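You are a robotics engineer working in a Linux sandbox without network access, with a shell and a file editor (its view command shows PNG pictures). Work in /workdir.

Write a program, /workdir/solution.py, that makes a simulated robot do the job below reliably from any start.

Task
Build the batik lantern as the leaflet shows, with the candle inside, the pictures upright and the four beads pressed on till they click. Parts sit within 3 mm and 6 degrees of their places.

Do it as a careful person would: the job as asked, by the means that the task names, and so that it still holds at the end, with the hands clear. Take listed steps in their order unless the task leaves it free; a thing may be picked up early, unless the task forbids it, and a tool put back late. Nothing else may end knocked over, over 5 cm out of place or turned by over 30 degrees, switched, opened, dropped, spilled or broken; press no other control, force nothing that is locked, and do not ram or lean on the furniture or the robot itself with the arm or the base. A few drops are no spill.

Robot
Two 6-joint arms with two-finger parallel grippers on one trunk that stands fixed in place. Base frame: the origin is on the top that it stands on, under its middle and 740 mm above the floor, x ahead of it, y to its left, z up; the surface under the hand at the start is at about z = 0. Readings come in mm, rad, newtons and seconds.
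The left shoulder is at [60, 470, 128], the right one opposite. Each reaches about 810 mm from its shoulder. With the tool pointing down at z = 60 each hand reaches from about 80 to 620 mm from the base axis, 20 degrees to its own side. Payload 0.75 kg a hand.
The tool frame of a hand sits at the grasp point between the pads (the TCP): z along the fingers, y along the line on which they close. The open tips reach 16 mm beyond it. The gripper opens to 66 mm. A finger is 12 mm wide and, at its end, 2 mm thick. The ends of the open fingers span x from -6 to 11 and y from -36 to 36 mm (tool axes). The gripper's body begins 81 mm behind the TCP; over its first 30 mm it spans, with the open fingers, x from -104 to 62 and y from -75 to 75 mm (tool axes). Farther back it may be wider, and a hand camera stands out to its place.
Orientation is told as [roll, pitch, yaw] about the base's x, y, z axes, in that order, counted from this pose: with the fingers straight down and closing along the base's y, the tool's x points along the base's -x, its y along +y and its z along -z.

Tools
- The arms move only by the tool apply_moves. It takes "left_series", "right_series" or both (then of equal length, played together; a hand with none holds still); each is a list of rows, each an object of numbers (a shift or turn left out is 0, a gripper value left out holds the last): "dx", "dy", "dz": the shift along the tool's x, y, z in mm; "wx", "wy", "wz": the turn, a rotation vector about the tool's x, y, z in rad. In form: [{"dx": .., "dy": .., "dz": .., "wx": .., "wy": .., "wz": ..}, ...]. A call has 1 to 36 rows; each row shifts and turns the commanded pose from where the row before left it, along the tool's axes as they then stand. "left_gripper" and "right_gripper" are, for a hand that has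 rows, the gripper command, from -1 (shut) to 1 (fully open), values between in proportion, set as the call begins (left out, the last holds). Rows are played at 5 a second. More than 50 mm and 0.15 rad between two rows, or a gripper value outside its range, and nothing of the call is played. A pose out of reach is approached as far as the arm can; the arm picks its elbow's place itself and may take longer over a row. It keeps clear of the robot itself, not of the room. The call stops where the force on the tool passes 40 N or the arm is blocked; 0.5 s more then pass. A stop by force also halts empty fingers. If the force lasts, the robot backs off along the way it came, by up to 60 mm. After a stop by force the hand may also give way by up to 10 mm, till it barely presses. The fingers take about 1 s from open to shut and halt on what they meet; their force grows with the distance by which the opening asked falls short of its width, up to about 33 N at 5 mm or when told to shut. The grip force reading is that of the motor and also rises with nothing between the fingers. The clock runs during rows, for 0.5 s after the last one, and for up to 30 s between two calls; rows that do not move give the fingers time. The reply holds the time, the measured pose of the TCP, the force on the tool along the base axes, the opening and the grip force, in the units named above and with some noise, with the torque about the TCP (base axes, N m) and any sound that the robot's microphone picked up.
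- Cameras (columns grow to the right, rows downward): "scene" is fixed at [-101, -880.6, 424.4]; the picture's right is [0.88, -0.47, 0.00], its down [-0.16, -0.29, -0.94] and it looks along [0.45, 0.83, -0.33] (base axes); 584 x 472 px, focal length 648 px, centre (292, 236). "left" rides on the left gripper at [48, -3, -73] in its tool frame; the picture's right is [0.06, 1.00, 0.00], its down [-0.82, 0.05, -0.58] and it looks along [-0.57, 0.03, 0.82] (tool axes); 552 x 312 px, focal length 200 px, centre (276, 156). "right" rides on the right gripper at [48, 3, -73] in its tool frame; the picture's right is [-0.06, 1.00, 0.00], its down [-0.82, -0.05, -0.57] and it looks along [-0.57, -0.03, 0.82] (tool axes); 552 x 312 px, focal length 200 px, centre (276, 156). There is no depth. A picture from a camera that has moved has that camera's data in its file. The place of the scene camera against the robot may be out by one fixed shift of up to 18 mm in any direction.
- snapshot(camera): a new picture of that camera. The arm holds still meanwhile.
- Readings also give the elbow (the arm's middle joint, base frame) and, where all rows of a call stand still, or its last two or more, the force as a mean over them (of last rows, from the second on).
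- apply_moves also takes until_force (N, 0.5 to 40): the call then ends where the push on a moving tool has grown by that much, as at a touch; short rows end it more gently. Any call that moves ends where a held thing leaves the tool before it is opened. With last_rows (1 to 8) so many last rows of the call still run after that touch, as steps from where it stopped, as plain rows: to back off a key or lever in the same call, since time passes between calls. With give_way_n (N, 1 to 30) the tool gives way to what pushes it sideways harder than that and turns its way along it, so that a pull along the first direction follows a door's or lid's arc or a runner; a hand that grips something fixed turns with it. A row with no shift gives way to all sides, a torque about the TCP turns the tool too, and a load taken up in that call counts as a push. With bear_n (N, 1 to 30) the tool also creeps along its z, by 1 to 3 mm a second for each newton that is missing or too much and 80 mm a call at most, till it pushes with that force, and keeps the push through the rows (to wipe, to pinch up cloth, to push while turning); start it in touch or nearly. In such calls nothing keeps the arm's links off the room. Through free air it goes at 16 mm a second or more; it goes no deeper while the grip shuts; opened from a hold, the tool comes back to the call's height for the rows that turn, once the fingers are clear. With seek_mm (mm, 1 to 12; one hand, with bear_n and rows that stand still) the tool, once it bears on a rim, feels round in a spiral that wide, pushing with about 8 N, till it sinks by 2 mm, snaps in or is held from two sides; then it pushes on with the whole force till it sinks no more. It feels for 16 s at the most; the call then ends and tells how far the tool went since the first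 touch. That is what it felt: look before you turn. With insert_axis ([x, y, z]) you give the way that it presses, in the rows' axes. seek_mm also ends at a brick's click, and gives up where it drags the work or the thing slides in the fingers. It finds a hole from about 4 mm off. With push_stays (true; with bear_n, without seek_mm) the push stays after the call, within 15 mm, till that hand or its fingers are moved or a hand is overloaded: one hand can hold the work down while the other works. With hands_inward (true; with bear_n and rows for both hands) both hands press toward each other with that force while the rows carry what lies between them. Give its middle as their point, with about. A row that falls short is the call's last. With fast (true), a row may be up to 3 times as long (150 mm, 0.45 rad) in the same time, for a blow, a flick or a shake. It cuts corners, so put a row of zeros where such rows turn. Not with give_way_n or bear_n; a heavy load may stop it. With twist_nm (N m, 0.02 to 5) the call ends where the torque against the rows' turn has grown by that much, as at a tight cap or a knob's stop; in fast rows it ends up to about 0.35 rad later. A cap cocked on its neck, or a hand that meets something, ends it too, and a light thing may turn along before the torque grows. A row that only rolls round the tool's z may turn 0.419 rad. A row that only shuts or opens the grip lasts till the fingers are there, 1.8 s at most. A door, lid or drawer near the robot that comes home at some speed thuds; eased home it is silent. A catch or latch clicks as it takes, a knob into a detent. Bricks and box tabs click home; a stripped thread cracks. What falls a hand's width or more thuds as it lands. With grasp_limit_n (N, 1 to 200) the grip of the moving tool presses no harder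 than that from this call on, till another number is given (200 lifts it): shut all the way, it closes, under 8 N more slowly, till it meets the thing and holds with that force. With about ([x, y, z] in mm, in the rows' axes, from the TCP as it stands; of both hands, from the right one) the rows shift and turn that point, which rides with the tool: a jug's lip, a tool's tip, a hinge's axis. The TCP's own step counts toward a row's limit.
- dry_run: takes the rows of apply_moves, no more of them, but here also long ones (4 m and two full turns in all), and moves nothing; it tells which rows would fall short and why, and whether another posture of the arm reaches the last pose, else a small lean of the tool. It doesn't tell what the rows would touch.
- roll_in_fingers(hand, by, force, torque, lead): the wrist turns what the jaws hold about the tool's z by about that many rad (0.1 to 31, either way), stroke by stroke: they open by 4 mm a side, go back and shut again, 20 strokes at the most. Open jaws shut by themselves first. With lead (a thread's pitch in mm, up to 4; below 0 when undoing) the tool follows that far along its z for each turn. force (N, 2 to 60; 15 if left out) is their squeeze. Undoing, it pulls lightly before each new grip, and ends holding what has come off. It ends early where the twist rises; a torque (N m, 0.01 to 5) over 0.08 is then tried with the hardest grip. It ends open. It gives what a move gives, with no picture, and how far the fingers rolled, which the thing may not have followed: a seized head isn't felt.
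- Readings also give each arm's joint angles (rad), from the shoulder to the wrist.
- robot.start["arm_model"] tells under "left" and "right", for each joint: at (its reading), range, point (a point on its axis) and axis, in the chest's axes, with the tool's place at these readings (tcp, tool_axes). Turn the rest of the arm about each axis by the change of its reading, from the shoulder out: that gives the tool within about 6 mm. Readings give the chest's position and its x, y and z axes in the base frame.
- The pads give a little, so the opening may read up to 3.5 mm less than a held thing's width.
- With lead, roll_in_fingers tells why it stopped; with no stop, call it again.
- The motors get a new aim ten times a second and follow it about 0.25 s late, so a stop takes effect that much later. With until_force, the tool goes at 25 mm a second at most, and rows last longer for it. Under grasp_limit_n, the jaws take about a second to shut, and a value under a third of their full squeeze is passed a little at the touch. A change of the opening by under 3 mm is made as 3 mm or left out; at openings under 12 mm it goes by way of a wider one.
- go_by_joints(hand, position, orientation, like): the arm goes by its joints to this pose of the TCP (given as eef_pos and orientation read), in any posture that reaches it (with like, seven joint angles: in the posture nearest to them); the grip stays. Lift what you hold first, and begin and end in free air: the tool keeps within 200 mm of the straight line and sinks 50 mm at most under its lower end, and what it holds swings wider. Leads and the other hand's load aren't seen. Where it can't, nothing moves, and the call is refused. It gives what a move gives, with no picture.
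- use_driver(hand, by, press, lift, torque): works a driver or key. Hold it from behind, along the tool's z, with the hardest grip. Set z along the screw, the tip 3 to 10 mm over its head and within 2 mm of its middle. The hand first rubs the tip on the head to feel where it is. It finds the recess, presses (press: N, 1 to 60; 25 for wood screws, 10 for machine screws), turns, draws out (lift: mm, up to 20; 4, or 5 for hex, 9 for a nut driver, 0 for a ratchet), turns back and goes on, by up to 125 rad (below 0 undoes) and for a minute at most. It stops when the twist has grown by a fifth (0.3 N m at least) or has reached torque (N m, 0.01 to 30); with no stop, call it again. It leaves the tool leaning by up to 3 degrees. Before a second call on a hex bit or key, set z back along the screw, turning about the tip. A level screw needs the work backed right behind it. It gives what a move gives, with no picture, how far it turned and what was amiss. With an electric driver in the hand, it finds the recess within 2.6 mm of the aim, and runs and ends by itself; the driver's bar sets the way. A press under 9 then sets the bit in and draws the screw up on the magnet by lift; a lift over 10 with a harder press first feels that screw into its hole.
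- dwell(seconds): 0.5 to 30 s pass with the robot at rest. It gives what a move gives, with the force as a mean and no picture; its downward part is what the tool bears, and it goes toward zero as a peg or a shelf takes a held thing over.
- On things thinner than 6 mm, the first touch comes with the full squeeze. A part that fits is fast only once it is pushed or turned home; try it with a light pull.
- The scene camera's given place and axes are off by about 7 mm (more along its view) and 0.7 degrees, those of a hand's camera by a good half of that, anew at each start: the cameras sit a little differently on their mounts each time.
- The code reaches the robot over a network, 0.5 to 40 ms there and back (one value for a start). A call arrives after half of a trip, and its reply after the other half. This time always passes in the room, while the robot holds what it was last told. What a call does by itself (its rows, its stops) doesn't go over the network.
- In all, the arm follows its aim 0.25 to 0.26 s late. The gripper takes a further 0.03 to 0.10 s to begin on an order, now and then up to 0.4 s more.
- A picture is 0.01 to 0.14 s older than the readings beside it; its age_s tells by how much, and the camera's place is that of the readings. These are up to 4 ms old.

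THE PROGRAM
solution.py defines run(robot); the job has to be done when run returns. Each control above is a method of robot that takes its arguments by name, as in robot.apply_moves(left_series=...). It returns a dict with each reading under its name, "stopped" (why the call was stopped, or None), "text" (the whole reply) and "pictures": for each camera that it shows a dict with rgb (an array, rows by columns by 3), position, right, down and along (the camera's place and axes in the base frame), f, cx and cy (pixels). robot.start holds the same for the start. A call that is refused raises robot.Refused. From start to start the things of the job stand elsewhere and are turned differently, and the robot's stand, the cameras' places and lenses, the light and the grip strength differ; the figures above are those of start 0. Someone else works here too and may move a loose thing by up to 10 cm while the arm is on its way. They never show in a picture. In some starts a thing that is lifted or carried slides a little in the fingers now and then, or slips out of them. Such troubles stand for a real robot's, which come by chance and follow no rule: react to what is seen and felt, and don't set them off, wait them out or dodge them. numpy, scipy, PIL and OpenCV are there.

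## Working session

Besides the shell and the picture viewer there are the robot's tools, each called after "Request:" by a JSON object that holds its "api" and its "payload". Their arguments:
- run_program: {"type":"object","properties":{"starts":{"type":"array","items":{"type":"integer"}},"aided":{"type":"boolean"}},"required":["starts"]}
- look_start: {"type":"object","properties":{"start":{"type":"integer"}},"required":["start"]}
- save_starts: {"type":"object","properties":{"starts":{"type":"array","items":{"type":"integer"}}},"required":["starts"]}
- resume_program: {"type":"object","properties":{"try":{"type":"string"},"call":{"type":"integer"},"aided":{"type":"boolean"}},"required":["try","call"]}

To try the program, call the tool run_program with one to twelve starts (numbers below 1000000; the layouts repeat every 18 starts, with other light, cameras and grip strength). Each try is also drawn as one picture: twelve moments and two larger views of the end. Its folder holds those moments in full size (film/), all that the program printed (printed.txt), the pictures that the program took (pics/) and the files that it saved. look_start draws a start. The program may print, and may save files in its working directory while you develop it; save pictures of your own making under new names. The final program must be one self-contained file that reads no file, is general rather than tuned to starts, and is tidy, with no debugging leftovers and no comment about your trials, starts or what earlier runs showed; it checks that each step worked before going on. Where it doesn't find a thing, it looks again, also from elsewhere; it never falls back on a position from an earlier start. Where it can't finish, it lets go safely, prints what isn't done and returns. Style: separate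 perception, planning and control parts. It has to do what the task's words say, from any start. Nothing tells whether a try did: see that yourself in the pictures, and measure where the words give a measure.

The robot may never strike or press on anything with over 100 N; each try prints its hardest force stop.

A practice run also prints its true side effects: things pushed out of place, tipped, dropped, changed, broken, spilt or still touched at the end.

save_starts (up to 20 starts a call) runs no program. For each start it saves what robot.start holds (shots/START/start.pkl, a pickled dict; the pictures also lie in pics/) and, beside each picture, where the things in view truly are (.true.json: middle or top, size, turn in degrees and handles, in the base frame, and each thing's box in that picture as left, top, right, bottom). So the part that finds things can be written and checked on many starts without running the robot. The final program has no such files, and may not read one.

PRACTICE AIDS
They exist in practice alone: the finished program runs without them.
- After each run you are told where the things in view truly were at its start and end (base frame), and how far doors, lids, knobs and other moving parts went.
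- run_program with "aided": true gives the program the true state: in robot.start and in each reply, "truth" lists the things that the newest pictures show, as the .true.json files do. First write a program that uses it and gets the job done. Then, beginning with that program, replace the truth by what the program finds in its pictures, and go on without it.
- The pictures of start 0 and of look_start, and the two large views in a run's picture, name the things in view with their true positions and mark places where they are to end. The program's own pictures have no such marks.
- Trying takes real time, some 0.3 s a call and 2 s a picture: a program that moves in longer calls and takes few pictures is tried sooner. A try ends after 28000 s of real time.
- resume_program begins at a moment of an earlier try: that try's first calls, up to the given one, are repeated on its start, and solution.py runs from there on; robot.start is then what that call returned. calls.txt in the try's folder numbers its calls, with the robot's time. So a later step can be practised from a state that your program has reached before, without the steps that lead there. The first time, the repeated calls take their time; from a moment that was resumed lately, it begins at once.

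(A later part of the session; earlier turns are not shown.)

Request:
{"api": "run_program", "payload": {"starts": [128,126,131,134], "aided": true}}

```text
start 128: the program ran to its end; ended at 1069 s after 648 calls; force stops 0; side effects: none; picture: runs/051_start128/film.png
truly, at the start (base frame, mm): lantern base middle [137.0, -17.0, 9.0], turned -5.0 degrees; battery candle middle [62.0, 114.0, 25.0], turned 145.0 degrees; grooved post middle [293.0, 454.0, 72.0], turned -78.0 degrees; grooved post middle [304.0, 400.0, 72.0], turned 12.0 degrees; grooved post middle [316.0, 346.0, 72.0], turned -78.0 degrees; grooved post middle [327.0, 293.0, 72.0], turned -168.0 degrees; flower pane middle [331.0, -247.0, 58.0], turned -93.0 degrees; flower pane middle [380.0, -350.0, 58.0], turned -93.0 degrees; fish pane middle [326.0, -347.0, 58.0], turned -93.0 degrees; fish pane middle [385.0, -250.0, 58.0], turned -93.0 degrees; lantern roof middle [340.0, -42.0, 22.0], turned -106.0 degrees; corner bead middle [271.0, 150.0, 9.0], turned 67.0 degrees; corner bead middle [343.0, 119.0, 9.0], turned -51.0 degrees; corner bead middle [138.0, 169.0, 9.0], turned -148.0 degrees; corner bead middle [234.0, 108.0, 9.0], turned -35.0 degrees; leaflet middle [566.0, 13.0, 133.0], turned -96.0 degrees
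truly, at the end (base frame, mm): lantern base middle [181.0, -46.0, 9.0], turned -46.0 degrees; grooved post middle [182.0, 13.0, 72.0], turned -136.0 degrees; grooved post middle [240.0, -48.0, 72.0], turned 133.0 degrees; grooved post middle [121.0, -45.0, 72.0], turned -46.0 degrees; flower pane middle [212.0, -18.0, 70.0], turned -46.0 degrees; fish pane middle [152.0, -16.0, 70.0], turned -136.0 degrees; lantern roof middle [181.0, -46.0, 145.0], turned -136.0 degrees; corner bead middle [182.0, 13.0, 138.0], turned 56.0 degrees; corner bead middle [121.0, -45.0, 138.0], turned -136.0 degrees; corner bead middle [240.0, -48.0, 138.0], turned -121.0 degrees; corner bead middle [179.0, -106.0, 138.0], turned 30.0 degrees; post rack middle [309.0, 374.0, 8.0], turned -78.0 degrees; pane rack middle [356.0, -300.0, 12.0], turned -93.0 degrees
Trouble: the bead did not go into its place.
The lantern is built.

start 126: the program ran to its end; ended at 2080 s after 1405 calls; force stops 0; side effects: none; picture: runs/051_start126/film.png
truly, at the start (base frame, mm): lantern base middle [411.0, 47.0, 9.0], turned -91.0 degrees; battery candle middle [200.0, 1.0, 25.0], turned -45.0 degrees; grooved post middle [337.0, 320.0, 72.0], turned -89.0 degrees; grooved post middle [338.0, 265.0, 72.0], turned 1.0 degrees; grooved post middle [339.0, 210.0, 72.0], turned -89.0 degrees; grooved post middle [340.0, 155.0, 72.0], turned -179.0 degrees; flower pane middle [339.0, -341.0, 58.0], turned -100.0 degrees; flower pane middle [376.0, -448.0, 58.0], turned -100.0 degrees; fish pane middle [323.0, -440.0, 58.0], turned -100.0 degrees; fish pane middle [393.0, -350.0, 58.0], turned -100.0 degrees; lantern roof middle [308.0, -164.0, 22.0], turned -61.0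 degrees; corner bead middle [128.0, 146.0, 9.0], turned 14.0 degrees; corner bead middle [406.0, 209.0, 9.0], turned 6.0 degrees; corner bead middle [231.0, 170.0, 9.0], turned 73.0 degrees; corner bead middle [63.0, 328.0, 9.0], turned 114.0 degrees; pane rack middle [358.0, -395.0, 12.0], turned -100.0 degrees
truly, at the end (base frame, mm): lantern base middle [198.0, -47.0, 9.0], turned -47.0 degrees; grooved post middle [200.0, 11.0, 72.0], turned -137.0 degrees; grooved post middle [257.0, -50.0, 72.0], turned 133.0 degrees; grooved post middle [139.0, -45.0, 72.0], turned -47.0 degrees; grooved post middle [196.0, -107.0, 72.0], turned 43.0 degrees; flower pane middle [168.0, -76.0, 70.0], turned -47.0 degrees; flower pane middle [229.0, -19.0, 70.0], turned -47.0 degrees; fish pane middle [169.0, -17.0, 70.0], turned -137.0 degrees; fish pane middle [227.0, -78.0, 70.0], turned -138.0 degrees; lantern roof middle [198.0, -47.0, 145.0], turned -47.0 degrees; corner bead middle [196.0, -107.0, 138.0], turned 41.0 degrees; corner bead middle [257.0, -50.0, 138.0], turned -26.0 degrees; corner bead middle [140.0, 159.0, 9.0], turned -17.0 degrees; corner bead middle [139.0, -45.0, 138.0], turned 37.0 degrees; pane rack middle [358.0, -394.0, 12.0], turned -99.0 degrees; post rack middle [339.0, 238.0, 8.0], turned -89.0 degrees
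Trouble: the bead is not where it was.
Trouble: the base is not where it was.
Trouble: the bead did not go into its place.
Trouble: the bead is not where it was.
Trouble: the bead did not go into its place.
Trouble: the bead did not go into its place.
Trouble: the bead did not go into its place.
Trouble: the bead did not go into its place.
Trouble: the bead did not go into its place.
Trouble: the bead did not go into its place.
Trouble: the bead did not go into its place.
Stopped: the bead did not go into its place.
Not done: 1 x bead not in place

start 131: the program ran to its end; ended at 1097 s after 701 calls; force stops 0; side effects: none; picture: runs/051_start131/film.png
truly, at the start (base frame, mm): lantern base middle [376.0, 100.0, 9.0], turned -135.0 degrees; battery candle middle [397.0, -64.0, 25.0], turned 174.0 degrees; grooved post middle [330.0, 432.0, 72.0], turned -105.0 degrees; grooved post middle [317.0, 379.0, 72.0], turned -15.0 degrees; grooved post middle [303.0, 326.0, 72.0], turned -105.0 degrees; grooved post middle [289.0, 272.0, 72.0], turned 165.0 degrees; flower pane middle [266.0, -86.0, 58.0], turned -117.0 degrees; flower pane middle [268.0, -200.0, 58.0], turned -117.0 degrees; fish pane middle [220.0, -175.0, 58.0], turned -117.0 degrees; fish pane middle [314.0, -111.0, 58.0], turned -117.0 degrees; lantern roof middle [128.0, 128.0, 22.0], turned 160.0 degrees; corner bead middle [245.0, 513.0, 9.0], turned 9.0 degrees; corner bead middle [205.0, 318.0, 9.0], turned -14.0 degrees; corner bead middle [407.0, 473.0, 9.0], turned 117.0 degrees; corner bead middle [212.0, 369.0, 9.0], turned 85.0 degrees; pane rack middle [267.0, -143.0, 12.0], turned -117.0 degrees
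truly, at the end (base frame, mm): lantern base middle [171.0, -48.0, 9.0], turned 62.0 degrees; grooved post middle [115.0, -65.0, 72.0], turned -28.0 degrees; grooved post middle [228.0, -31.0, 72.0], turned 152.0 degrees; grooved post middle [154.0, 9.0, 72.0], turned -119.0 degrees; flower pane middle [192.0, -11.0, 70.0], turned -28.0 degrees; fish pane middle [135.0, -28.0, 70.0], turned -118.0 degrees; lantern roof middle [172.0, -48.0, 145.0], turned -118.0 degrees; corner bead middle [228.0, -31.0, 138.0], turned -145.0 degrees; corner bead middle [154.0, 9.0, 138.0], turned -38.0 degrees; corner bead middle [115.0, -65.0, 138.0], turned -24.0 degrees; corner bead middle [189.0, -105.0, 138.0], turned -72.0 degrees; post rack middle [309.0, 353.0, 8.0], turned -104.0 degrees; pane rack middle [266.0, -145.0, 12.0], turned -117.0 degrees
Trouble: the bead did not go into its place.
The lantern is built.

start 134: the program ran to its end; ended at 1017 s after 618 calls; force stops 0; side effects: none; picture: runs/051_start134/film.png
truly, at the start (base frame, mm): lantern base middle [291.0, -70.0, 9.0], turned 28.0 degrees; battery candle middle [464.0, 91.0, 25.0], turned 1.0 degrees; grooved post middle [334.0, 241.0, 72.0], turned -92.0 degrees; grooved post middle [332.0, 186.0, 72.0], turned -2.0 degrees; grooved post middle [330.0, 131.0, 72.0], turned -92.0 degrees; grooved post middle [328.0, 76.0, 72.0], turned 178.0 degrees; flower pane middle [388.0, -291.0, 58.0], turned -75.0 degrees; flower pane middle [466.0, -374.0, 58.0], turned -75.0 degrees; fish pane middle [414.0, -387.0, 58.0], turned -75.0 degrees; fish pane middle [441.0, -277.0, 58.0], turned -75.0 degrees; lantern roof middle [159.0, -310.0, 22.0], turned 47.0 degrees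; corner bead middle [115.0, -36.0, 9.0], turned -93.0 degrees; corner bead middle [69.0, 262.0, 9.0], turned 162.0 degrees; corner bead middle [353.0, 334.0, 9.0], turned -98.0 degrees; corner bead middle [71.0, 83.0, 9.0], turned 82.0 degrees; post rack middle [331.0, 159.0, 8.0], turned -92.0 degrees
truly, at the end (base frame, mm): lantern base middle [174.0, -37.0, 9.0], turned 30.0 degrees; grooved post middle [117.0, -21.0, 72.0], turned -60.0 degrees; grooved post middle [190.0, 20.0, 72.0], turned -150.0 degrees; grooved post middle [232.0, -53.0, 72.0], turned 120.0 degrees; flower pane middle [211.0, -16.0, 70.0], turned -60.0 degrees; fish pane middle [154.0, 0.0, 70.0], turned 30.0 degrees; lantern roof middle [174.0, -37.0, 145.0], turned 30.0 degrees; corner bead middle [232.0, -53.0, 138.0], turned 161.0 degrees; corner bead middle [190.0, 20.0, 138.0], turned 168.0 degrees; corner bead middle [117.0, -21.0, 138.0], turned -111.0 degrees; corner bead middle [159.0, -94.0, 138.0], turned 154.0 degrees; pane rack middle [424.0, -333.0, 12.0], turned -75.0 degrees; post rack middle [329.0, 161.0, 8.0], turned -92.0 degrees
The lantern is built.
```

```bash
cd /workdir; ls; ls runs | tail -20; cat dev/force.txt; grep -nE "FORCED|LOWER bead|seat|TROUBLE|aligned False|TAKE bead" runs/051_start126/trace.txt | cut -c1-220 | head -120
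```

```text
dev
pics
runs
shots
solution.py
src
src_029
src_034
src_039
src_041
src_045
start0
v
045_start128
045_start129
045_start130
045_start131
045_start132
045_start133
045_start134
046_start128
046_start130
047_start130
048_start130
049_start130
050_start123
050_start125
050_start128
050_start130
051_start126
051_start128
051_start131
051_start134
7:61     seat [3.8, 0.2, 11.2, 0.2, 1.3, -0.3] q 0.85 n 147 err[0, -2, -2] tilt1
10:68 TAKE bead left cost 0.4 tilt 14 [61.0, 326.0] -> [150.0, 300.0]
14:80     seat [3.2, 0.2, 12.3, 0.0, 0.2, -0.0] q 0.59 n 22 err[-1, -1, -2] tilt1
15:85    LOWER bead h -1.2 free 2.6 [(-1.2, 0.9, 5.4, 3.0), (-0.6, 1.2, 2.5, 2.4), (-0.1, 1.4, 1.8, 2.7), (0.6, 1.4, -1.2, 7.4)]
21:107     seat [5.0, -0.2, 11.7, 0.1, 0.0, 0.8] q 0.97 n 372 err[-1, -1, -1] tilt1
28:127     seat [4.3, 0.2, 12.5, -0.0, 1.2, 0.1] q 0.88 n 143 err[-1, -2, -2] tilt1
40:158     seat [4.8, 0.2, 11.9, -0.2, -0.3, -0.2] q 0.81 n 225 err[-2, -1, -1] tilt1
42:166     seat [4.8, 0.2, 11.9, -0.2, -0.3, -0.2] q 0.81 n 225 err[-1, -1, 0] tilt0
44:170     seat [4.8, 0.2, 12.0, -0.2, -0.2, -0.2] q 0.81 n 225 err[-2, -1, 0] tilt0
46:172     seat [4.8, 0.2, 11.9, -0.2, -0.3, -0.2] q 0.81 n 225 err[-2, -2, 0] tilt0
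48:175    aligned False 15 [0.4, 2.2, -3.4, 0.1, 0.2, 0.0]
49:177     seat [4.8, 0.2, 11.9, -0.2, -0.3, -0.3] q 0.82 n 225 err[-2, -1, 0] tilt1
51:184     seat [4.8, 0.2, 11.9, -0.2, -0.2, -0.2] q 0.82 n 225 err[-1, -2, -1] tilt1
53:187     seat [4.8, 0.2, 11.9, -0.2, -0.3, -0.2] q 0.80 n 225 err[-2, -2, 0] tilt0
57:191     seat [4.8, 0.2, 11.9, -0.2, 0.3, -0.2] q 0.83 n 225 err[-2, -2, 0] tilt1
59:195     seat [4.8, 0.2, 11.8, -0.3, 0.3, -0.1] q 0.84 n 225 err[-1, -1, 0] tilt0
68:216     seat [3.9, 0.0, 10.3, 0.6, -0.5, -0.4] q 0.92 n 367 err[-2, -2, 0] tilt1
70:221     seat [4.0, 0.1, 10.3, 0.5, -0.5, -0.6] q 0.93 n 367 err[-1, -1, 0] tilt0
72:223     seat [4.0, 0.0, 10.2, 0.5, -0.5, -0.6] q 0.93 n 367 err[-2, -1, 0] tilt1
74:227     seat [4.0, 0.0, 10.2, 0.5, -0.5, -0.5] q 0.93 n 367 err[-2, -2, 0] tilt1
76:229     seat [4.0, 0.0, 10.3, 0.5, -0.5, -0.5] q 0.92 n 366 err[-2, -2, 0] tilt1
85:251     seat [3.8, 0.1, 11.9, 0.5, -0.3, 0.0] q 0.91 n 298 err[-2, -1, 0] tilt1
87:255     seat [3.8, 0.0, 11.9, 0.5, -0.3, 0.0] q 0.90 n 298 err[-1, -1, 0] tilt0
96:278     seat [3.2, 0.2, 11.0, -0.4, -0.7, -0.1] q 0.88 n 228 err[-2, -2, -1] tilt1
98:284     seat [3.2, 0.2, 11.0, -0.4, -0.7, -0.1] q 0.87 n 229 err[-1, -2, 0] tilt0
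107:307     seat [4.1, -0.2, 12.1, 0.0, 0.1, -0.1] q 0.78 n 172 err[-2, -3, 0] tilt1
109:313     seat [4.1, -0.1, 12.1, 0.0, 0.1, -0.0] q 0.79 n 172 err[-2, -2, 0] tilt0
118:340     seat [3.7, -0.1, 10.6, -0.1, -0.0, -0.0] q 0.77 n 174 err[-2, -1, 1] tilt2
120:345     seat [3.7, -0.1, 10.6, -0.1, -0.0, -0.0] q 0.76 n 174 err[-2, -2, 1] tilt0
129:376     seat [4.5, -0.2, 12.0, 0.0, -0.2, -0.0] q 0.82 n 172 err[-3, -3, -1] tilt1
131:381     seat [4.5, -0.2, 11.7, 0.1, -0.2, -0.0] q 0.83 n 172 err[-3, -3, 1] tilt0
133:383     seat [4.5, -0.2, 11.7, 0.1, -0.2, -0.1] q 0.83 n 172 err[-3, -2, 1] tilt0
135:386     seat [4.5, -0.2, 11.7, 0.1, -0.2, -0.0] q 0.83 n 172 err[-2, -3, 1] tilt0
137:388     seat [4.5, -0.2, 11.7, 0.1, -0.2, -0.0] q 0.83 n 172 err[-2, -3, 1] tilt1
139:391     seat [4.5, -0.2, 11.7, 0.1, -0.2, -0.0] q 0.84 n 172 err[-3, -2, 1] tilt0
141:393     seat [4.5, -0.2, 11.7, 0.1, -0.2, -0.1] q 0.84 n 172 err[-2, -2, 1] tilt0
150:421     seat [3.9, -0.2, 11.4, 0.1, -0.2, -0.0] q 0.82 n 172 err[-2, -2, 1] tilt2
152:426     seat [3.9, -0.2, 11.4, 0.1, -0.2, -0.0] q 0.78 n 172 err[-2, -2, 1] tilt0
161:451     seat [3.3, -0.2, 10.2, -0.1, -0.3, 0.0] q 0.92 n 349 err[-2, -2, 1] tilt0
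166:469 TAKE bead left cost 1.1 tilt 0 [151.0, 300.0] -> [118.0, -52.0]
170:479 FORCED -3
171:481     seat [5.6, -0.1, 9.0, 0.0, 0.0, -0.0] q 0.63 n 24 err[-1, -1, 2] tilt1
175:487    LOWER bead h 13.1 free 2.5 [(0.2, 0.1, 13.1, 4.5)]
176:489     seat [3.8, -0.0, 12.1, 0.0, 0.0, -0.0] q 0.58 n 19 err[-2, -2, 0] tilt0
180:501    LOWER bead h 1.1 free 2.5 [(-0.5, -0.3, 14.0, 2.5), (-0.6, -0.6, 8.1, 2.5), (-0.2, 0.0, 7.1, 1.8), (-0.8, -0.5, 4.4, 1.2), (-0.6, 0.5, 4.3, -0.3), (0.2, 1.0, 1.1, 12.4)]
185:518 TAKE bead right cost 1.6 tilt 24 [126.0, 144.0] -> [176.0, -114.0]
189:529 FORCED 3
190:531     seat [2.1, -0.3, 15.0, 0.0, -0.1, -0.0] q 0.68 n 17 err[-1, -1, -2] tilt1
194:540    LOWER bead h 7.5 free 2.5 [(-0.0, -0.4, 12.4, 2.6), (-0.2, 0.9, 10.1, 2.9), (-0.2, 1.0, 8.4, 3.0), (0.2, 1.2, 7.5, 4.0), (1.3, 1.0, 7.5, 7.4)]
195:542     seat [3.4, -0.2, 12.7, 0.0, -0.1, -0.0] q 0.65 n 18 err[-2, -2, -1] tilt0
201:560    LOWER bead h 0.5 free 2.6 [(0.8, 1.9, 7.8, 2.9), (0.4, 1.8, 7.8, -0.2), (0.6, 1.9, 7.8, 0.6), (0.6, 1.1, 7.0, 1.0), (0.6, 1.2, 1.5, 2.4), (1.0, -0.1, 0.6, 2.4), (2.4, 0.8, 0.5, 8.3)]
206:577 TAKE bead left cost 1.4 tilt 12 [229.0, 168.0] -> [237.0, -55.0]
207:581 TROUBLE the bead is not where it was.
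209:628 TAKE bead left cost 1.4 tilt 12 [143.0, 132.0] -> [236.0, -55.0]
213:643 FORCED -4
214:646     seat [6.6, -0.2, 7.4, -0.0, -0.2, -0.0] q 0.57 n 30 err[-5, -1, 4] tilt1
223:668    aligned False 19 [0.0, -0.7, -1.2, 0.0, -0.1, -0.1]
224:670     seat [5.9, -0.3, 7.4, -0.0, -0.2, -0.0] q 0.53 n 30 err[-5, -1, 2] tilt19
229:683    LOWER bead h 6.4 free 3.0 [(-0.2, -0.6, 6.8, 4.9), (0.1, 0.1, 8.9, 1.2), (0.3, 0.4, 9.2, 0.0), (0.7, -0.3, 6.8, 2.5), (0.5, -0.8, 6.8, 3.9), (0.4, -0.2, 6.8, 2.8), (1.3, -0.4, 6.4, 14.2)]
230:685     seat [7.9, -0.3, 3.9, -0.0, -0.2, -0.0] q 0.47 n 32 err[-8, 0, 5] tilt15
231:685 TROUBLE the base is not where it was.
233:729     seat [7.8, -0.7, 3.9, -0.0, -0.2, -0.0] q 0.33 n 31 err[3, 3, 5] tilt16
234:731    LOWER bead h 6.4 free 2.5 [(-0.1, 0.2, 6.4, 10.5)]
236:735 TAKE bead right cost 1.3 tilt 12 [143.0, 129.0] -> [255.0, -52.0]
240:751 FORCED 4
241:753     seat [0.5, -0.4, 16.5, 0.0, -0.1, 0.0] q 0.56 n 20 err[2, -1, -4] tilt1
245:765    LOWER bead h 5.0 free 2.5 [(0.2, 0.1, 12.2, 2.0), (0.6, 0.1, 12.2, 0.2), (0.6, 0.3, 10.6, 1.5), (0.0, 0.4, 6.9, 2.3), (0.2, -0.5, 5.8, 2.1), (-0.4, 0.3, 5.8, 3.2), (0.3, 1.3, 5.0, 8.4)]
246:766 TROUBLE the bead did not go into its place.
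247:768     seat [-0.2, -0.5, 16.5, 0.0, -0.1, 0.0] q 0.64 n 19 err[-2, 3, -3] tilt7
248:779    LOWER bead h -4.7 free 2.5 [(-0.1, -0.4, 1.1, -0.0), (1.8, -1.7, 2.4, -0.8), (0.7, -1.5, 2.5, -2.4), (1.4, -1.7, -2.2, 0.8), (3.8, -0.1, -1.8, -1.3), (3.6, -1.2, -1.3, -0.9), (5.1, -2.8, -3.3, 5.0), (4.5, -2.9
249:783 TROUBLE the bead is not where it was.
251:830 TAKE bead left cost 1.4 tilt 12 [129.0, 164.0] -> [255.0, -52.0]
255:843     seat [3.5, 0.0, 12.0, -0.0, 0.0, 0.0] q 0.75 n 20 err[-1, -2, 2] tilt179
262:863    LOWER bead h 11.1 free 2.5 [(-1.0, 0.6, 12.6, -1.6), (-0.4, -0.0, 11.1, 2.3), (-0.3, -0.4, 11.2, 2.3), (-0.2, 0.0, 11.1, 6.4)]
263:865     seat [2.9, 0.1, 13.1, -0.0, 0.0, 0.0] q 0.77 n 18 err[-1, -2, 1] tilt179
269:878    LOWER bead h 10.8 free 2.5 [(0.2, -0.3, 12.9, 1.9), (0.3, -0.7, 14.3, -2.4), (0.4, -0.8, 14.7, -0.2), (0.8, -1.5, 13.2, 2.0), (1.1, -1.3, 10.8, 4.4)]
270:880     seat [2.8, 0.1, 13.1, -0.0, 0.0, 0.0] q 0.77 n 18 err[0, -3, 1] tilt179
275:892    LOWER bead h 10.6 free 2.5 [(0.8, -0.8, 14.0, 1.6), (1.4, -1.1, 13.1, 2.5), (1.2, -1.3, 10.6, 3.2), (1.6, -1.7, 10.6, 4.5)]
276:894     seat [2.8, 0.1, 13.1, -0.0, 0.0, 0.0] q 0.77 n 18 err[-1, -2, 1] tilt179
280:904    LOWER bead h 10.4 free 2.7 [(0.3, 0.5, 10.5, 3.0), (0.6, 0.2, 10.4, 2.9), (0.5, 0.7, 10.4, 4.5)]
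281:905 TROUBLE the bead did not go into its place.
282:907     seat [2.8, 0.1, 13.1, -0.0, 0.0, 0.0] q 0.78 n 18 err[0, -1, -1] tilt179
283:915    LOWER bead h -1.1 free 2.7 [(-0.1, -0.2, 9.6, 2.7), (0.1, -0.4, 7.2, 2.8), (-0.3, -0.1, 6.4, 2.8), (0.3, -0.4, 3.5, 3.0), (-0.5, 0.1, 1.9, 3.4), (-0.2, 0.1, -0.9, 7.2), (0.2, 0.1, -1.1, 18.9)]
285:919 TAKE bead left cost 1.4 tilt 12 [404.0, 207.0] -> [256.0, -51.0]
289:935     seat [2.8, 0.1, 12.5, 0.0, 0.1, 0.0] q 0.57 n 20 err[-1, -2, -1] tilt1
294:947    LOWER bead h -0.7 free 2.5 [(0.3, -0.3, 9.5, 2.3), (-0.1, 0.2, 7.8, 2.5), (-0.8, -1.1, 7.7, 2.1), (-0.1, -0.6, 1.7, 2.4), (0.8, -1.2, 3.8, -1.4), (1.4, -0.8, -0.7, 7.7)]
299:964 TAKE bead left cost 1.0 tilt 0 [128.0, 165.0] -> [198.0, 10.0]
303:977     seat [3.3, -0.2, 12.2, -0.0, 0.1, 0.0] q 0.70 n 19 err[-2, -2, 1] tilt180
307:985    LOWER bead h 10.5 free 2.5 [(0.0, -0.1, 11.7, 1.5), (-0.6, -0.1, 10.8, 2.5), (0.1, 0.1, 10.5, 11.4)]
308:987     seat [3.2, -0.2, 12.2, -0.0, 0.1, 0.0] q 0.69 n 19 err[-2, -3, 1] tilt179
313:996    LOWER bead h 10.8 free 2.5 [(0.6, 0.3, 13.8, 1.7), (-0.1, -0.0, 10.9, -0.8), (2.2, 0.7, 10.8, 10.5)]
314:998     seat [3.1, -0.2, 12.2, -0.0, 0.1, 0.0] q 0.64 n 19 err[-2, -3, 1] tilt180
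318:1004    LOWER bead h 10.4 free 2.5 [(0.4, -0.0, 12.4, 2.3), (0.5, 0.1, 10.4, 4.5)]
319:1006     seat [3.1, -0.2, 12.2, -0.0, 0.1, 0.0] q 0.66 n 19 err[-2, -3, 1] tilt179
323:1013    LOWER bead h 10.5 free 2.5 [(-1.2, -0.5, 11.0, 1.8), (-0.4, -0.7, 10.7, 0.5), (1.2, -0.5, 10.5, 12.5)]
324:1014 TROUBLE the bead did not go into its place.
325:1016     seat [3.1, 0.1, 12.2, -0.0, 0.1, 0.0] q 0.66 n 19 err[-1, -2, -1] tilt179
326:1023    LOWER bead h -0.8 free 2.5 [(1.8, 1.9, 7.1, 2.6), (2.1, 2.2, 5.9, 1.7), (1.2, 2.2, 3.0, 2.3), (1.7, 2.3, 0.9, 2.3), (2.3, 3.0, 0.6, 2.6), (2.4, 3.0, -0.8, 14.4)]
328:1027 TAKE bead right cost 1.5 tilt 24 [131.0, 163.0] -> [198.0, 10.0]
332:1042     seat [4.0, -0.2, 11.8, 0.0, -0.2, -0.0] q 0.75 n 19 err[-1, 0, 1] tilt180
340:1061    LOWER bead h 10.6 free 2.6 [(0.7, 0.1, 10.6, 4.1)]
341:1063     seat [4.0, -0.2, 11.8, 0.0, -0.2, -0.0] q 0.73 n 21 err[-1, 0, 1] tilt180
345:1072    LOWER bead h 10.3 free 2.6 [(0.3, 0.8, 13.1, 1.6), (-0.6, 0.5, 11.0, 2.4), (0.4, 1.0, 10.3, 5.8)]
346:1074     seat [4.1, -0.2, 11.8, 0.0, -0.2, -0.0] q 0.69 n 21 err[-1, 0, 1] tilt179
356:1096    LOWER bead h 10.1 free 2.5 [(-0.3, 1.8, 10.1, 6.9)]
357:1098     seat [4.0, -0.2, 11.8, 0.0, -0.2, -0.0] q 0.73 n 21 err[-1, 0, 0] tilt180
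362:1108    LOWER bead h 10.4 free 2.5 [(1.2, 0.4, 10.8, 2.3), (1.1, 0.3, 10.4, 4.1)]
363:1109 TROUBLE the bead did not go into its place.
364:1111     seat [4.0, -0.2, 11.8, 0.0, -0.2, -0.0] q 0.64 n 19 err[-2, 1, 2] tilt179
365:1116    LOWER bead h 1.9 free 2.5 [(-0.3, -1.5, 1.8, 0.9), (1.5, -2.2, 2.0, 2.3), (0.8, -1.9, 2.0, -0.7), (0.8, -1.9, 1.9, 9.1)]
367:1120 TAKE bead left cost 1.6 tilt 24 [136.0, 163.0] -> [199.0, 10.0]
371:1133     seat [3.4, 0.1, 11.2, 0.0, -0.0, -0.0] q 0.51 n 18 err[-1, -2, 2] tilt180
375:1139    LOWER bead h 11.5 free 2.5 [(0.5, -0.1, 11.5, 3.3), (0.8, -0.2, 11.5, 5.0)]
376:1141     seat [2.6, 0.1, 12.5, -0.0, -0.0, 0.0] q 0.67 n 19 err[-1, -4, 1] tilt179
384:1159    LOWER bead h 10.7 free 2.6 [(0.9, 0.2, 10.8, 3.7), (1.3, 0.2, 10.7, 9.6)]
385:1161     seat [2.5, 0.2, 12.5, -0.0, -0.0, 0.0] q 0.67 n 19 err[-1, -4, 1] tilt179
390:1173    LOWER bead h 10.7 free 2.5 [(-0.0, 2.3, 12.6, 1.2), (-0.1, 1.9, 12.1, 1.5), (1.0, 2.1, 10.6, 3.3), (2.1, 1.4, 10.7, 6.4)]
391:1175     seat [2.5, 0.1, 12.5, -0.0, -0.0, 0.0] q 0.63 n 19 err[-1, -4, 0] tilt179
397:1188    LOWER bead h 10.9 free 2.5 [(0.9, -0.1, 11.0, 1.7), (1.0, -0.2, 10.9, 3.1), (2.5, -0.4, 10.9, 5.1)]
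398:1189 TROUBLE the bead did not go into its place.
```

```bash
cd /workdir; cat src/h_steps.py; cat dev/build.sh
```

```text
# ======================================================================================
# Planning, part 2: which hand takes what, how, and where the lantern is built
# ======================================================================================

# The leaflet's steps after the base: each kind of part with its places on the base, in order.
STEPS = {
    "candle": [shift(z=FLOOR)],
    "post": SOCKETS,
    "flower pane": SLOTS[0::2],
    "fish pane": SLOTS[1::2],
    "roof": [shift(z=FLOOR + POST_SHOULDER)],
    "bead": [shift(*corner, FLOOR + POST_SHOULDER + ROOF_PLATE) for corner in CORNERS],
}
LANTERN = box_shape((-62, -62, 0), (62, 62, 147))
APPROACH = 26.0
AWKWARD = 2.0
CARRYING = 0.4
FAILURE = 0.6
DOUBT = 1.1     # how far a place may be from where it seems
CATCH = 1.4     # from how far beside it a part still finds in


@dataclasses.dataclass
class Handling:
    """How a kind of part is taken and put."""
    holds: list             # poses of the hand in the part's axes
    turns: int              # by how many equal turns the part maps onto itself
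    width: float            # between the fingers
    opening: float          # of the fingers as they come and go
    above: float            # how far the fingers must rise to be clear of it
    rim: float              # how far above its place it enters
    feet: np.ndarray        # the points of it that have to meet their holes
    pins: float = 0.0       # how much higher than that it has to pass between pins
    lookout: float = 0.0    # how far beside its place the hand takes a look first
    spare: list = ()        # holds that serve where there is no room for the usual ones
    odd: list = ()          # holds that serve only to draw it out of a corner, along the fingers
    tender: bool = False    # it turns in the fingers when it is pushed off its middle
    step: float = 6.0       # by how much it is lowered at a time, round the rim
    tries: int = 12         # how often it may miss its place before it is taken anew

    def gripped(self, opening):
        return abs(opening + 1 - self.width) < min(3, self.width / 2)


def holds(points, yaws, tilts):
    return [hand_pose(point, yaw * DEG, tilt * DEG) for point in points for yaw in yaws for tilt in tilts]


MIDDLE = np.zeros((1, 3))
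ODD_TILTS = [-36, -26, -14, 40, 50]
PIN = POST_LENGTH - POST_SHOULDER
PANE_HANDLING = Handling(holds([(0, 0, PANE_HEIGHT - 19)], [0], [5]), 2, 4, 20, 21,
                         POST_SHOULDER + FLOOR - BASE_TOP, ring(rectangle(PANE_WIDTH, 0), 0), PIN,
                         lookout=22, spare=holds([(0, 0, PANE_HEIGHT - 17)], [0], [0, 10, 15]), tender=True)
HANDLING = {
    "base": Handling(holds([(0, 41, 14), (0, -41, 14)], [0], [-12, 0, 12, 24]), 4, 43, 56, 10, 0, MIDDLE),
    "candle": Handling(holds([(0, 0, 21)], [0], [0, 12, 24, 34]), 16, 38, 54, 33, BASE_TOP - FLOOR, MIDDLE,
                       odd=holds([(0, 0, 19)], [0], ODD_TILTS)),
    "post": Handling(holds([(0, 0, 80)], [0, 90, 180, 270], [0, 8, 15]), 1, 20, 34, 58, BASE_TOP - FLOOR,
                     ring(rectangle(14, 14), 0)),
    "flower pane": PANE_HANDLING,
    "fish pane": PANE_HANDLING,
    "roof": Handling(holds([(0, 0, 36)], [0, 22, 45, 68], [0, 10, 20]), 4, 20, 38, 14, PIN, ring(CORNERS, 0),
                     lookout=140, odd=holds([(0, 0, 36)], [0, 22, 45, 68], [-12, 32])),
    "bead": Handling(holds([(0, 0, 10.5)], [0], [0, 12, 24, 34]), 16, 20, 36, 14, PIN - ROOF_PLATE, MIDDLE,
                     odd=holds([(0, 0, 10.5)], [0], ODD_TILTS), tender=True, step=2, tries=4),
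}


@dataclasses.dataclass
class Move:
    """A way to bring a part from the pose in which it stands to a place; false if there is none."""
    cost: float = np.inf
    arm: object = None
    part: Body = None
    hold: np.ndarray = None
    pose: np.ndarray = None
    place: np.ndarray = None
    slanted: bool = False

    def __bool__(self):
        return bool(self.cost < np.inf)


def best_of(moves):
    return min(moves, key=lambda move: move.cost, default=Move())


def rise_from(pose, height, slanted=False):
    """The shift that raises a hand by a height, straight up or back along its fingers."""
    return height * (pose[:3, 2] / pose[2, 2] if slanted else UP)


def reach_for(arm, handling, hold, pose, height, obstacles, slanted=False):
    """The least trouble in coming down with a hold to a pose or an equal one, and that pose."""
    poses = np.array(quarter_turns(pose, handling.turns))
    costs = [trouble_at(arm.linkage, hand, rise_from(hand, height + APPROACH, slanted), handling.opening, obstacles)
             for hand in poses @ hold]
    return min(costs) + 0.25 * tilt_of(hold @ TOOL_DOWN), poses[int(np.argmin(costs))]


def moves_to(place, picks, obstacles):
    """For each part's picks, the best move to a place."""
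    puts = {}

    def finish(pick):
        handling, way = HANDLING[pick.part.name], (pick.arm, id(pick.hold))
        if way not in puts:
            puts[way] = reach_for(pick.arm, handling, pick.hold, place, handling.rim + handling.pins, obstacles)
        return dataclasses.replace(pick, cost=pick.cost + puts[way][0], place=puts[way][1])

    return [best_of(map(finish, ways)) for ways in picks]


def pair_up(places, picks, obstacles):
    """Gives places to parts so that all the moves cost least; the moves come in the places' order."""
    table = [moves_to(place, picks, obstacles) for place in places]
    costs = np.minimum([[move.cost for move in row] for row in table], 1e3)
    return [table[place][part] for place, part in zip(*linear_sum_assignment(costs))]


def next_aim(misses):
    """The likeliest offset of a place, given the offsets at which a part did not go in."""
    offsets = np.mgrid[-10:11, -10:11].reshape(2, -1).T / 4
    chance = np.exp(-0.5 * (offsets ** 2).sum(1) / DOUBT ** 2)
    for miss in misses:
        chance *= 1 - 0.9 * np.exp(-0.5 * ((offsets - miss) ** 2).sum(1) / CATCH ** 2)
    return offsets[chance.argmax()]


class Planner:
    def __init__(self, arms, bench):
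        self.arms, self.bench = arms, bench
        self.failures = []

    def obstacles(self, *spared):
        return [body for body in self.bench.things + self.bench.fixtures if not set(body.chain()) & set(spared)]

    def picks(self, part, more=(), odd=False):
        """The ways in which the arms can take a part, as moves that have no place yet."""
        handling, obstacles = HANDLING[part.name], [*self.obstacles(part), *more]

        def pick(arm, hold, slanted):
            x, y, _ = part.place - arm.linkage.shoulder
            pose = flat(*part.place[:2], np.arctan2(y, x)) if part.name in ROUND else part.pose
            cost, pose = reach_for(arm, handling, hold, pose, handling.above, obstacles, slanted)
            cost += FAILURE * sum(move.part is part and move.arm is arm and move.hold is hold for move in self.failures)
            return Move(cost, arm, part, hold, pose, slanted=slanted)

        def picks_with(choice, slanted=False):
            return list(filter(None, [pick(arm, hold, slanted) for arm in self.arms for hold in choice]))

        straight = picks_with(handling.holds) or picks_with(handling.spare)
        return straight + picks_with(handling.odd if odd else (), slanted=True)

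    def next_move(self, parts, places):
        """The move to the first of these places, chosen so that the other parts can follow."""
        move = pair_up(places, [self.picks(part) for part in parts], self.obstacles(*parts))[0]
        if not move:
            raise Trouble(f"no hand can bring the {parts[0].name} to its place")
        return move

    def station(self):
        """The place for the base at which both racks' parts are most easily put in."""
        base = self.bench.one("base")
        loose = [part for part in self.bench.all("roof", *ROUND) if self.picks(part, odd=True)]
        fixed = self.obstacles(base, *loose)
        picks = {kind: [self.picks(part) for part in self.bench.all(kind)] for kind in (*PANES, "post")}
        floors = {kind: sum(best_of(ways).cost + 0.15 for ways in picks[kind]) for kind in picks}
        carry = [self.picks(base)]
        middle = np.mean([arm.linkage.shoulder for arm in self.arms], axis=0)
        grid = itertools.product((140, 125, 155, 170, 190, 115), (-35, -22, -48, -10, -62, 5), range(0, 90, 15))
        best, least = None, np.inf
        for pose in [flat(middle[0] + x, middle[1] + y, yaw * DEG) for x, y, yaw in grid] + [None]:
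            cost = sum(floors.values()) + CARRYING * (pose is not None)
            station = base.pose if pose is None else pose
            room = clearance(apply(station, box_points(LANTERN)), fixed)
            cost += 10 / room if room > 8 else np.inf
            lantern = Body("lantern", LANTERN, station)
            cost += CARRYING / 2 * sum(distance_to(lantern, part.place) < 70 for part in loose)
            for kind in picks:
                if cost < least and picks[kind]:
                    moves = pair_up([station @ place for place in STEPS[kind]], picks[kind], fixed)
                    cost += sum(move.cost for move in moves) - floors[kind]
            if cost < least and (pose is None or moves_to(station, carry, fixed)[0]):
                best, least = station, cost
        if best is None:
            raise Trouble("there is no place at which both hands can work on the lantern")
        return best

    def in_the_way(self, part, station):
        """Whether a loose part lies where the lantern will stand, or is hard to take when its turn comes."""
        lantern = Body("lantern", LANTERN, station)
        if clearance(apply(part.pose, box_points(part.shape)), [lantern]) < 14:
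            return True
        return best_of(self.picks(part, [] if part.name == "candle" else [lantern])).cost > AWKWARD

    def move_aside(self, part, station):
        """The move that brings a part, held or not, to a free spot near by."""
        lantern = Body("lantern", LANTERN, station)
        obstacles = [*self.obstacles(part), lantern]
        picks = [Move(0, arm, part, arm.hold) for arm in self.arms if arm.held is part] or self.picks(part, odd=True)
        picks = [pick for pick in picks if pick.cost < best_of(picks).cost + 1]
        spots = [flat(x, y, yaw_of(part.pose)) for x in range(150, 460, 25) for y in range(-375, 376, 25)
                 if all(np.hypot(*arm.linkage.shoulder[:2] - (x, y)) > 180 for arm in self.arms)]
        best = Move()
        for spot in sorted(spots, key=lambda spot: gap(spot, part.pose)[0]) if picks else []:
            free = clearance(apply(spot, box_points(part.shape)), obstacles) > ROOM
            if free and distance_to(lantern, spot[:3, 3]) > 100:
                best = best_of([best, *moves_to(spot, [picks], obstacles)])
                if best.cost < best_of(picks).cost + 0.55:
                    break
        return best

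    def press(self, part, height):
        """The arm and its pose for pressing with shut fingertips on a point above a part's origin."""
        point, obstacles, ways = apply(part.pose, (0, 0, height)), self.obstacles(part), []
        for arm, yaw, tilt in itertools.product(self.arms, range(0, 360, 30), (0, 8)):
            pose = hand_pose(point, yaw * DEG, tilt * DEG) @ shift(*PAD - FINGERTIP)
            stretch = np.linalg.norm(point - arm.linkage.shoulder)
            cost = trouble_at(arm.linkage, pose, APPROACH * UP, 36, obstacles) + 0.1 * tilt + 0.008 * stretch
            ways.append((cost + 0.1 * gap(arm.pose, pose)[1], arm, pose))
        cost, arm, pose = min(ways, key=lambda way: way[0])
        if cost == np.inf:
            raise Trouble(f"no hand can press on the {part.name}")
        return arm, inverse(part.pose) @ pose

    def lookout(self, arm, pose, mark):
        """A pose beside the given one, from which the camera sees the held part apart from the thing below."""
        aside = HANDLING[arm.held.name].lookout * unit(pose[:3, 1] * (1, 1, 0))
        points = apply(inverse(arm.hold), box_points(arm.held.shape))
        obstacles = self.obstacles(arm.held)

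        def cost(side):
            return (trouble_at(arm.linkage, side, 0 * UP, 20, obstacles)
                    + 20 / max(clearance(apply(side, points), obstacles), 1e-3)
                    - 0.05 * np.linalg.norm(side[:2, 3] - mark.place[:2]))

        return min([shift(*aside) @ pose, shift(*-aside) @ pose], key=cost)
#!/bin/bash
# build.sh final | dev
cd /workdir
if [ "$1" = dev ]; then cp dev/x_dev_solution.py solution.py; else
python - <<'PY'
import glob
parts=[open(f).read().strip('\n') for f in sorted(glob.glob('/workdir/src/*.py'))]
open('/workdir/solution.py','w').write('\n\n\n'.join(parts)+'\n')
PY
fi
wc -l solution.py
```

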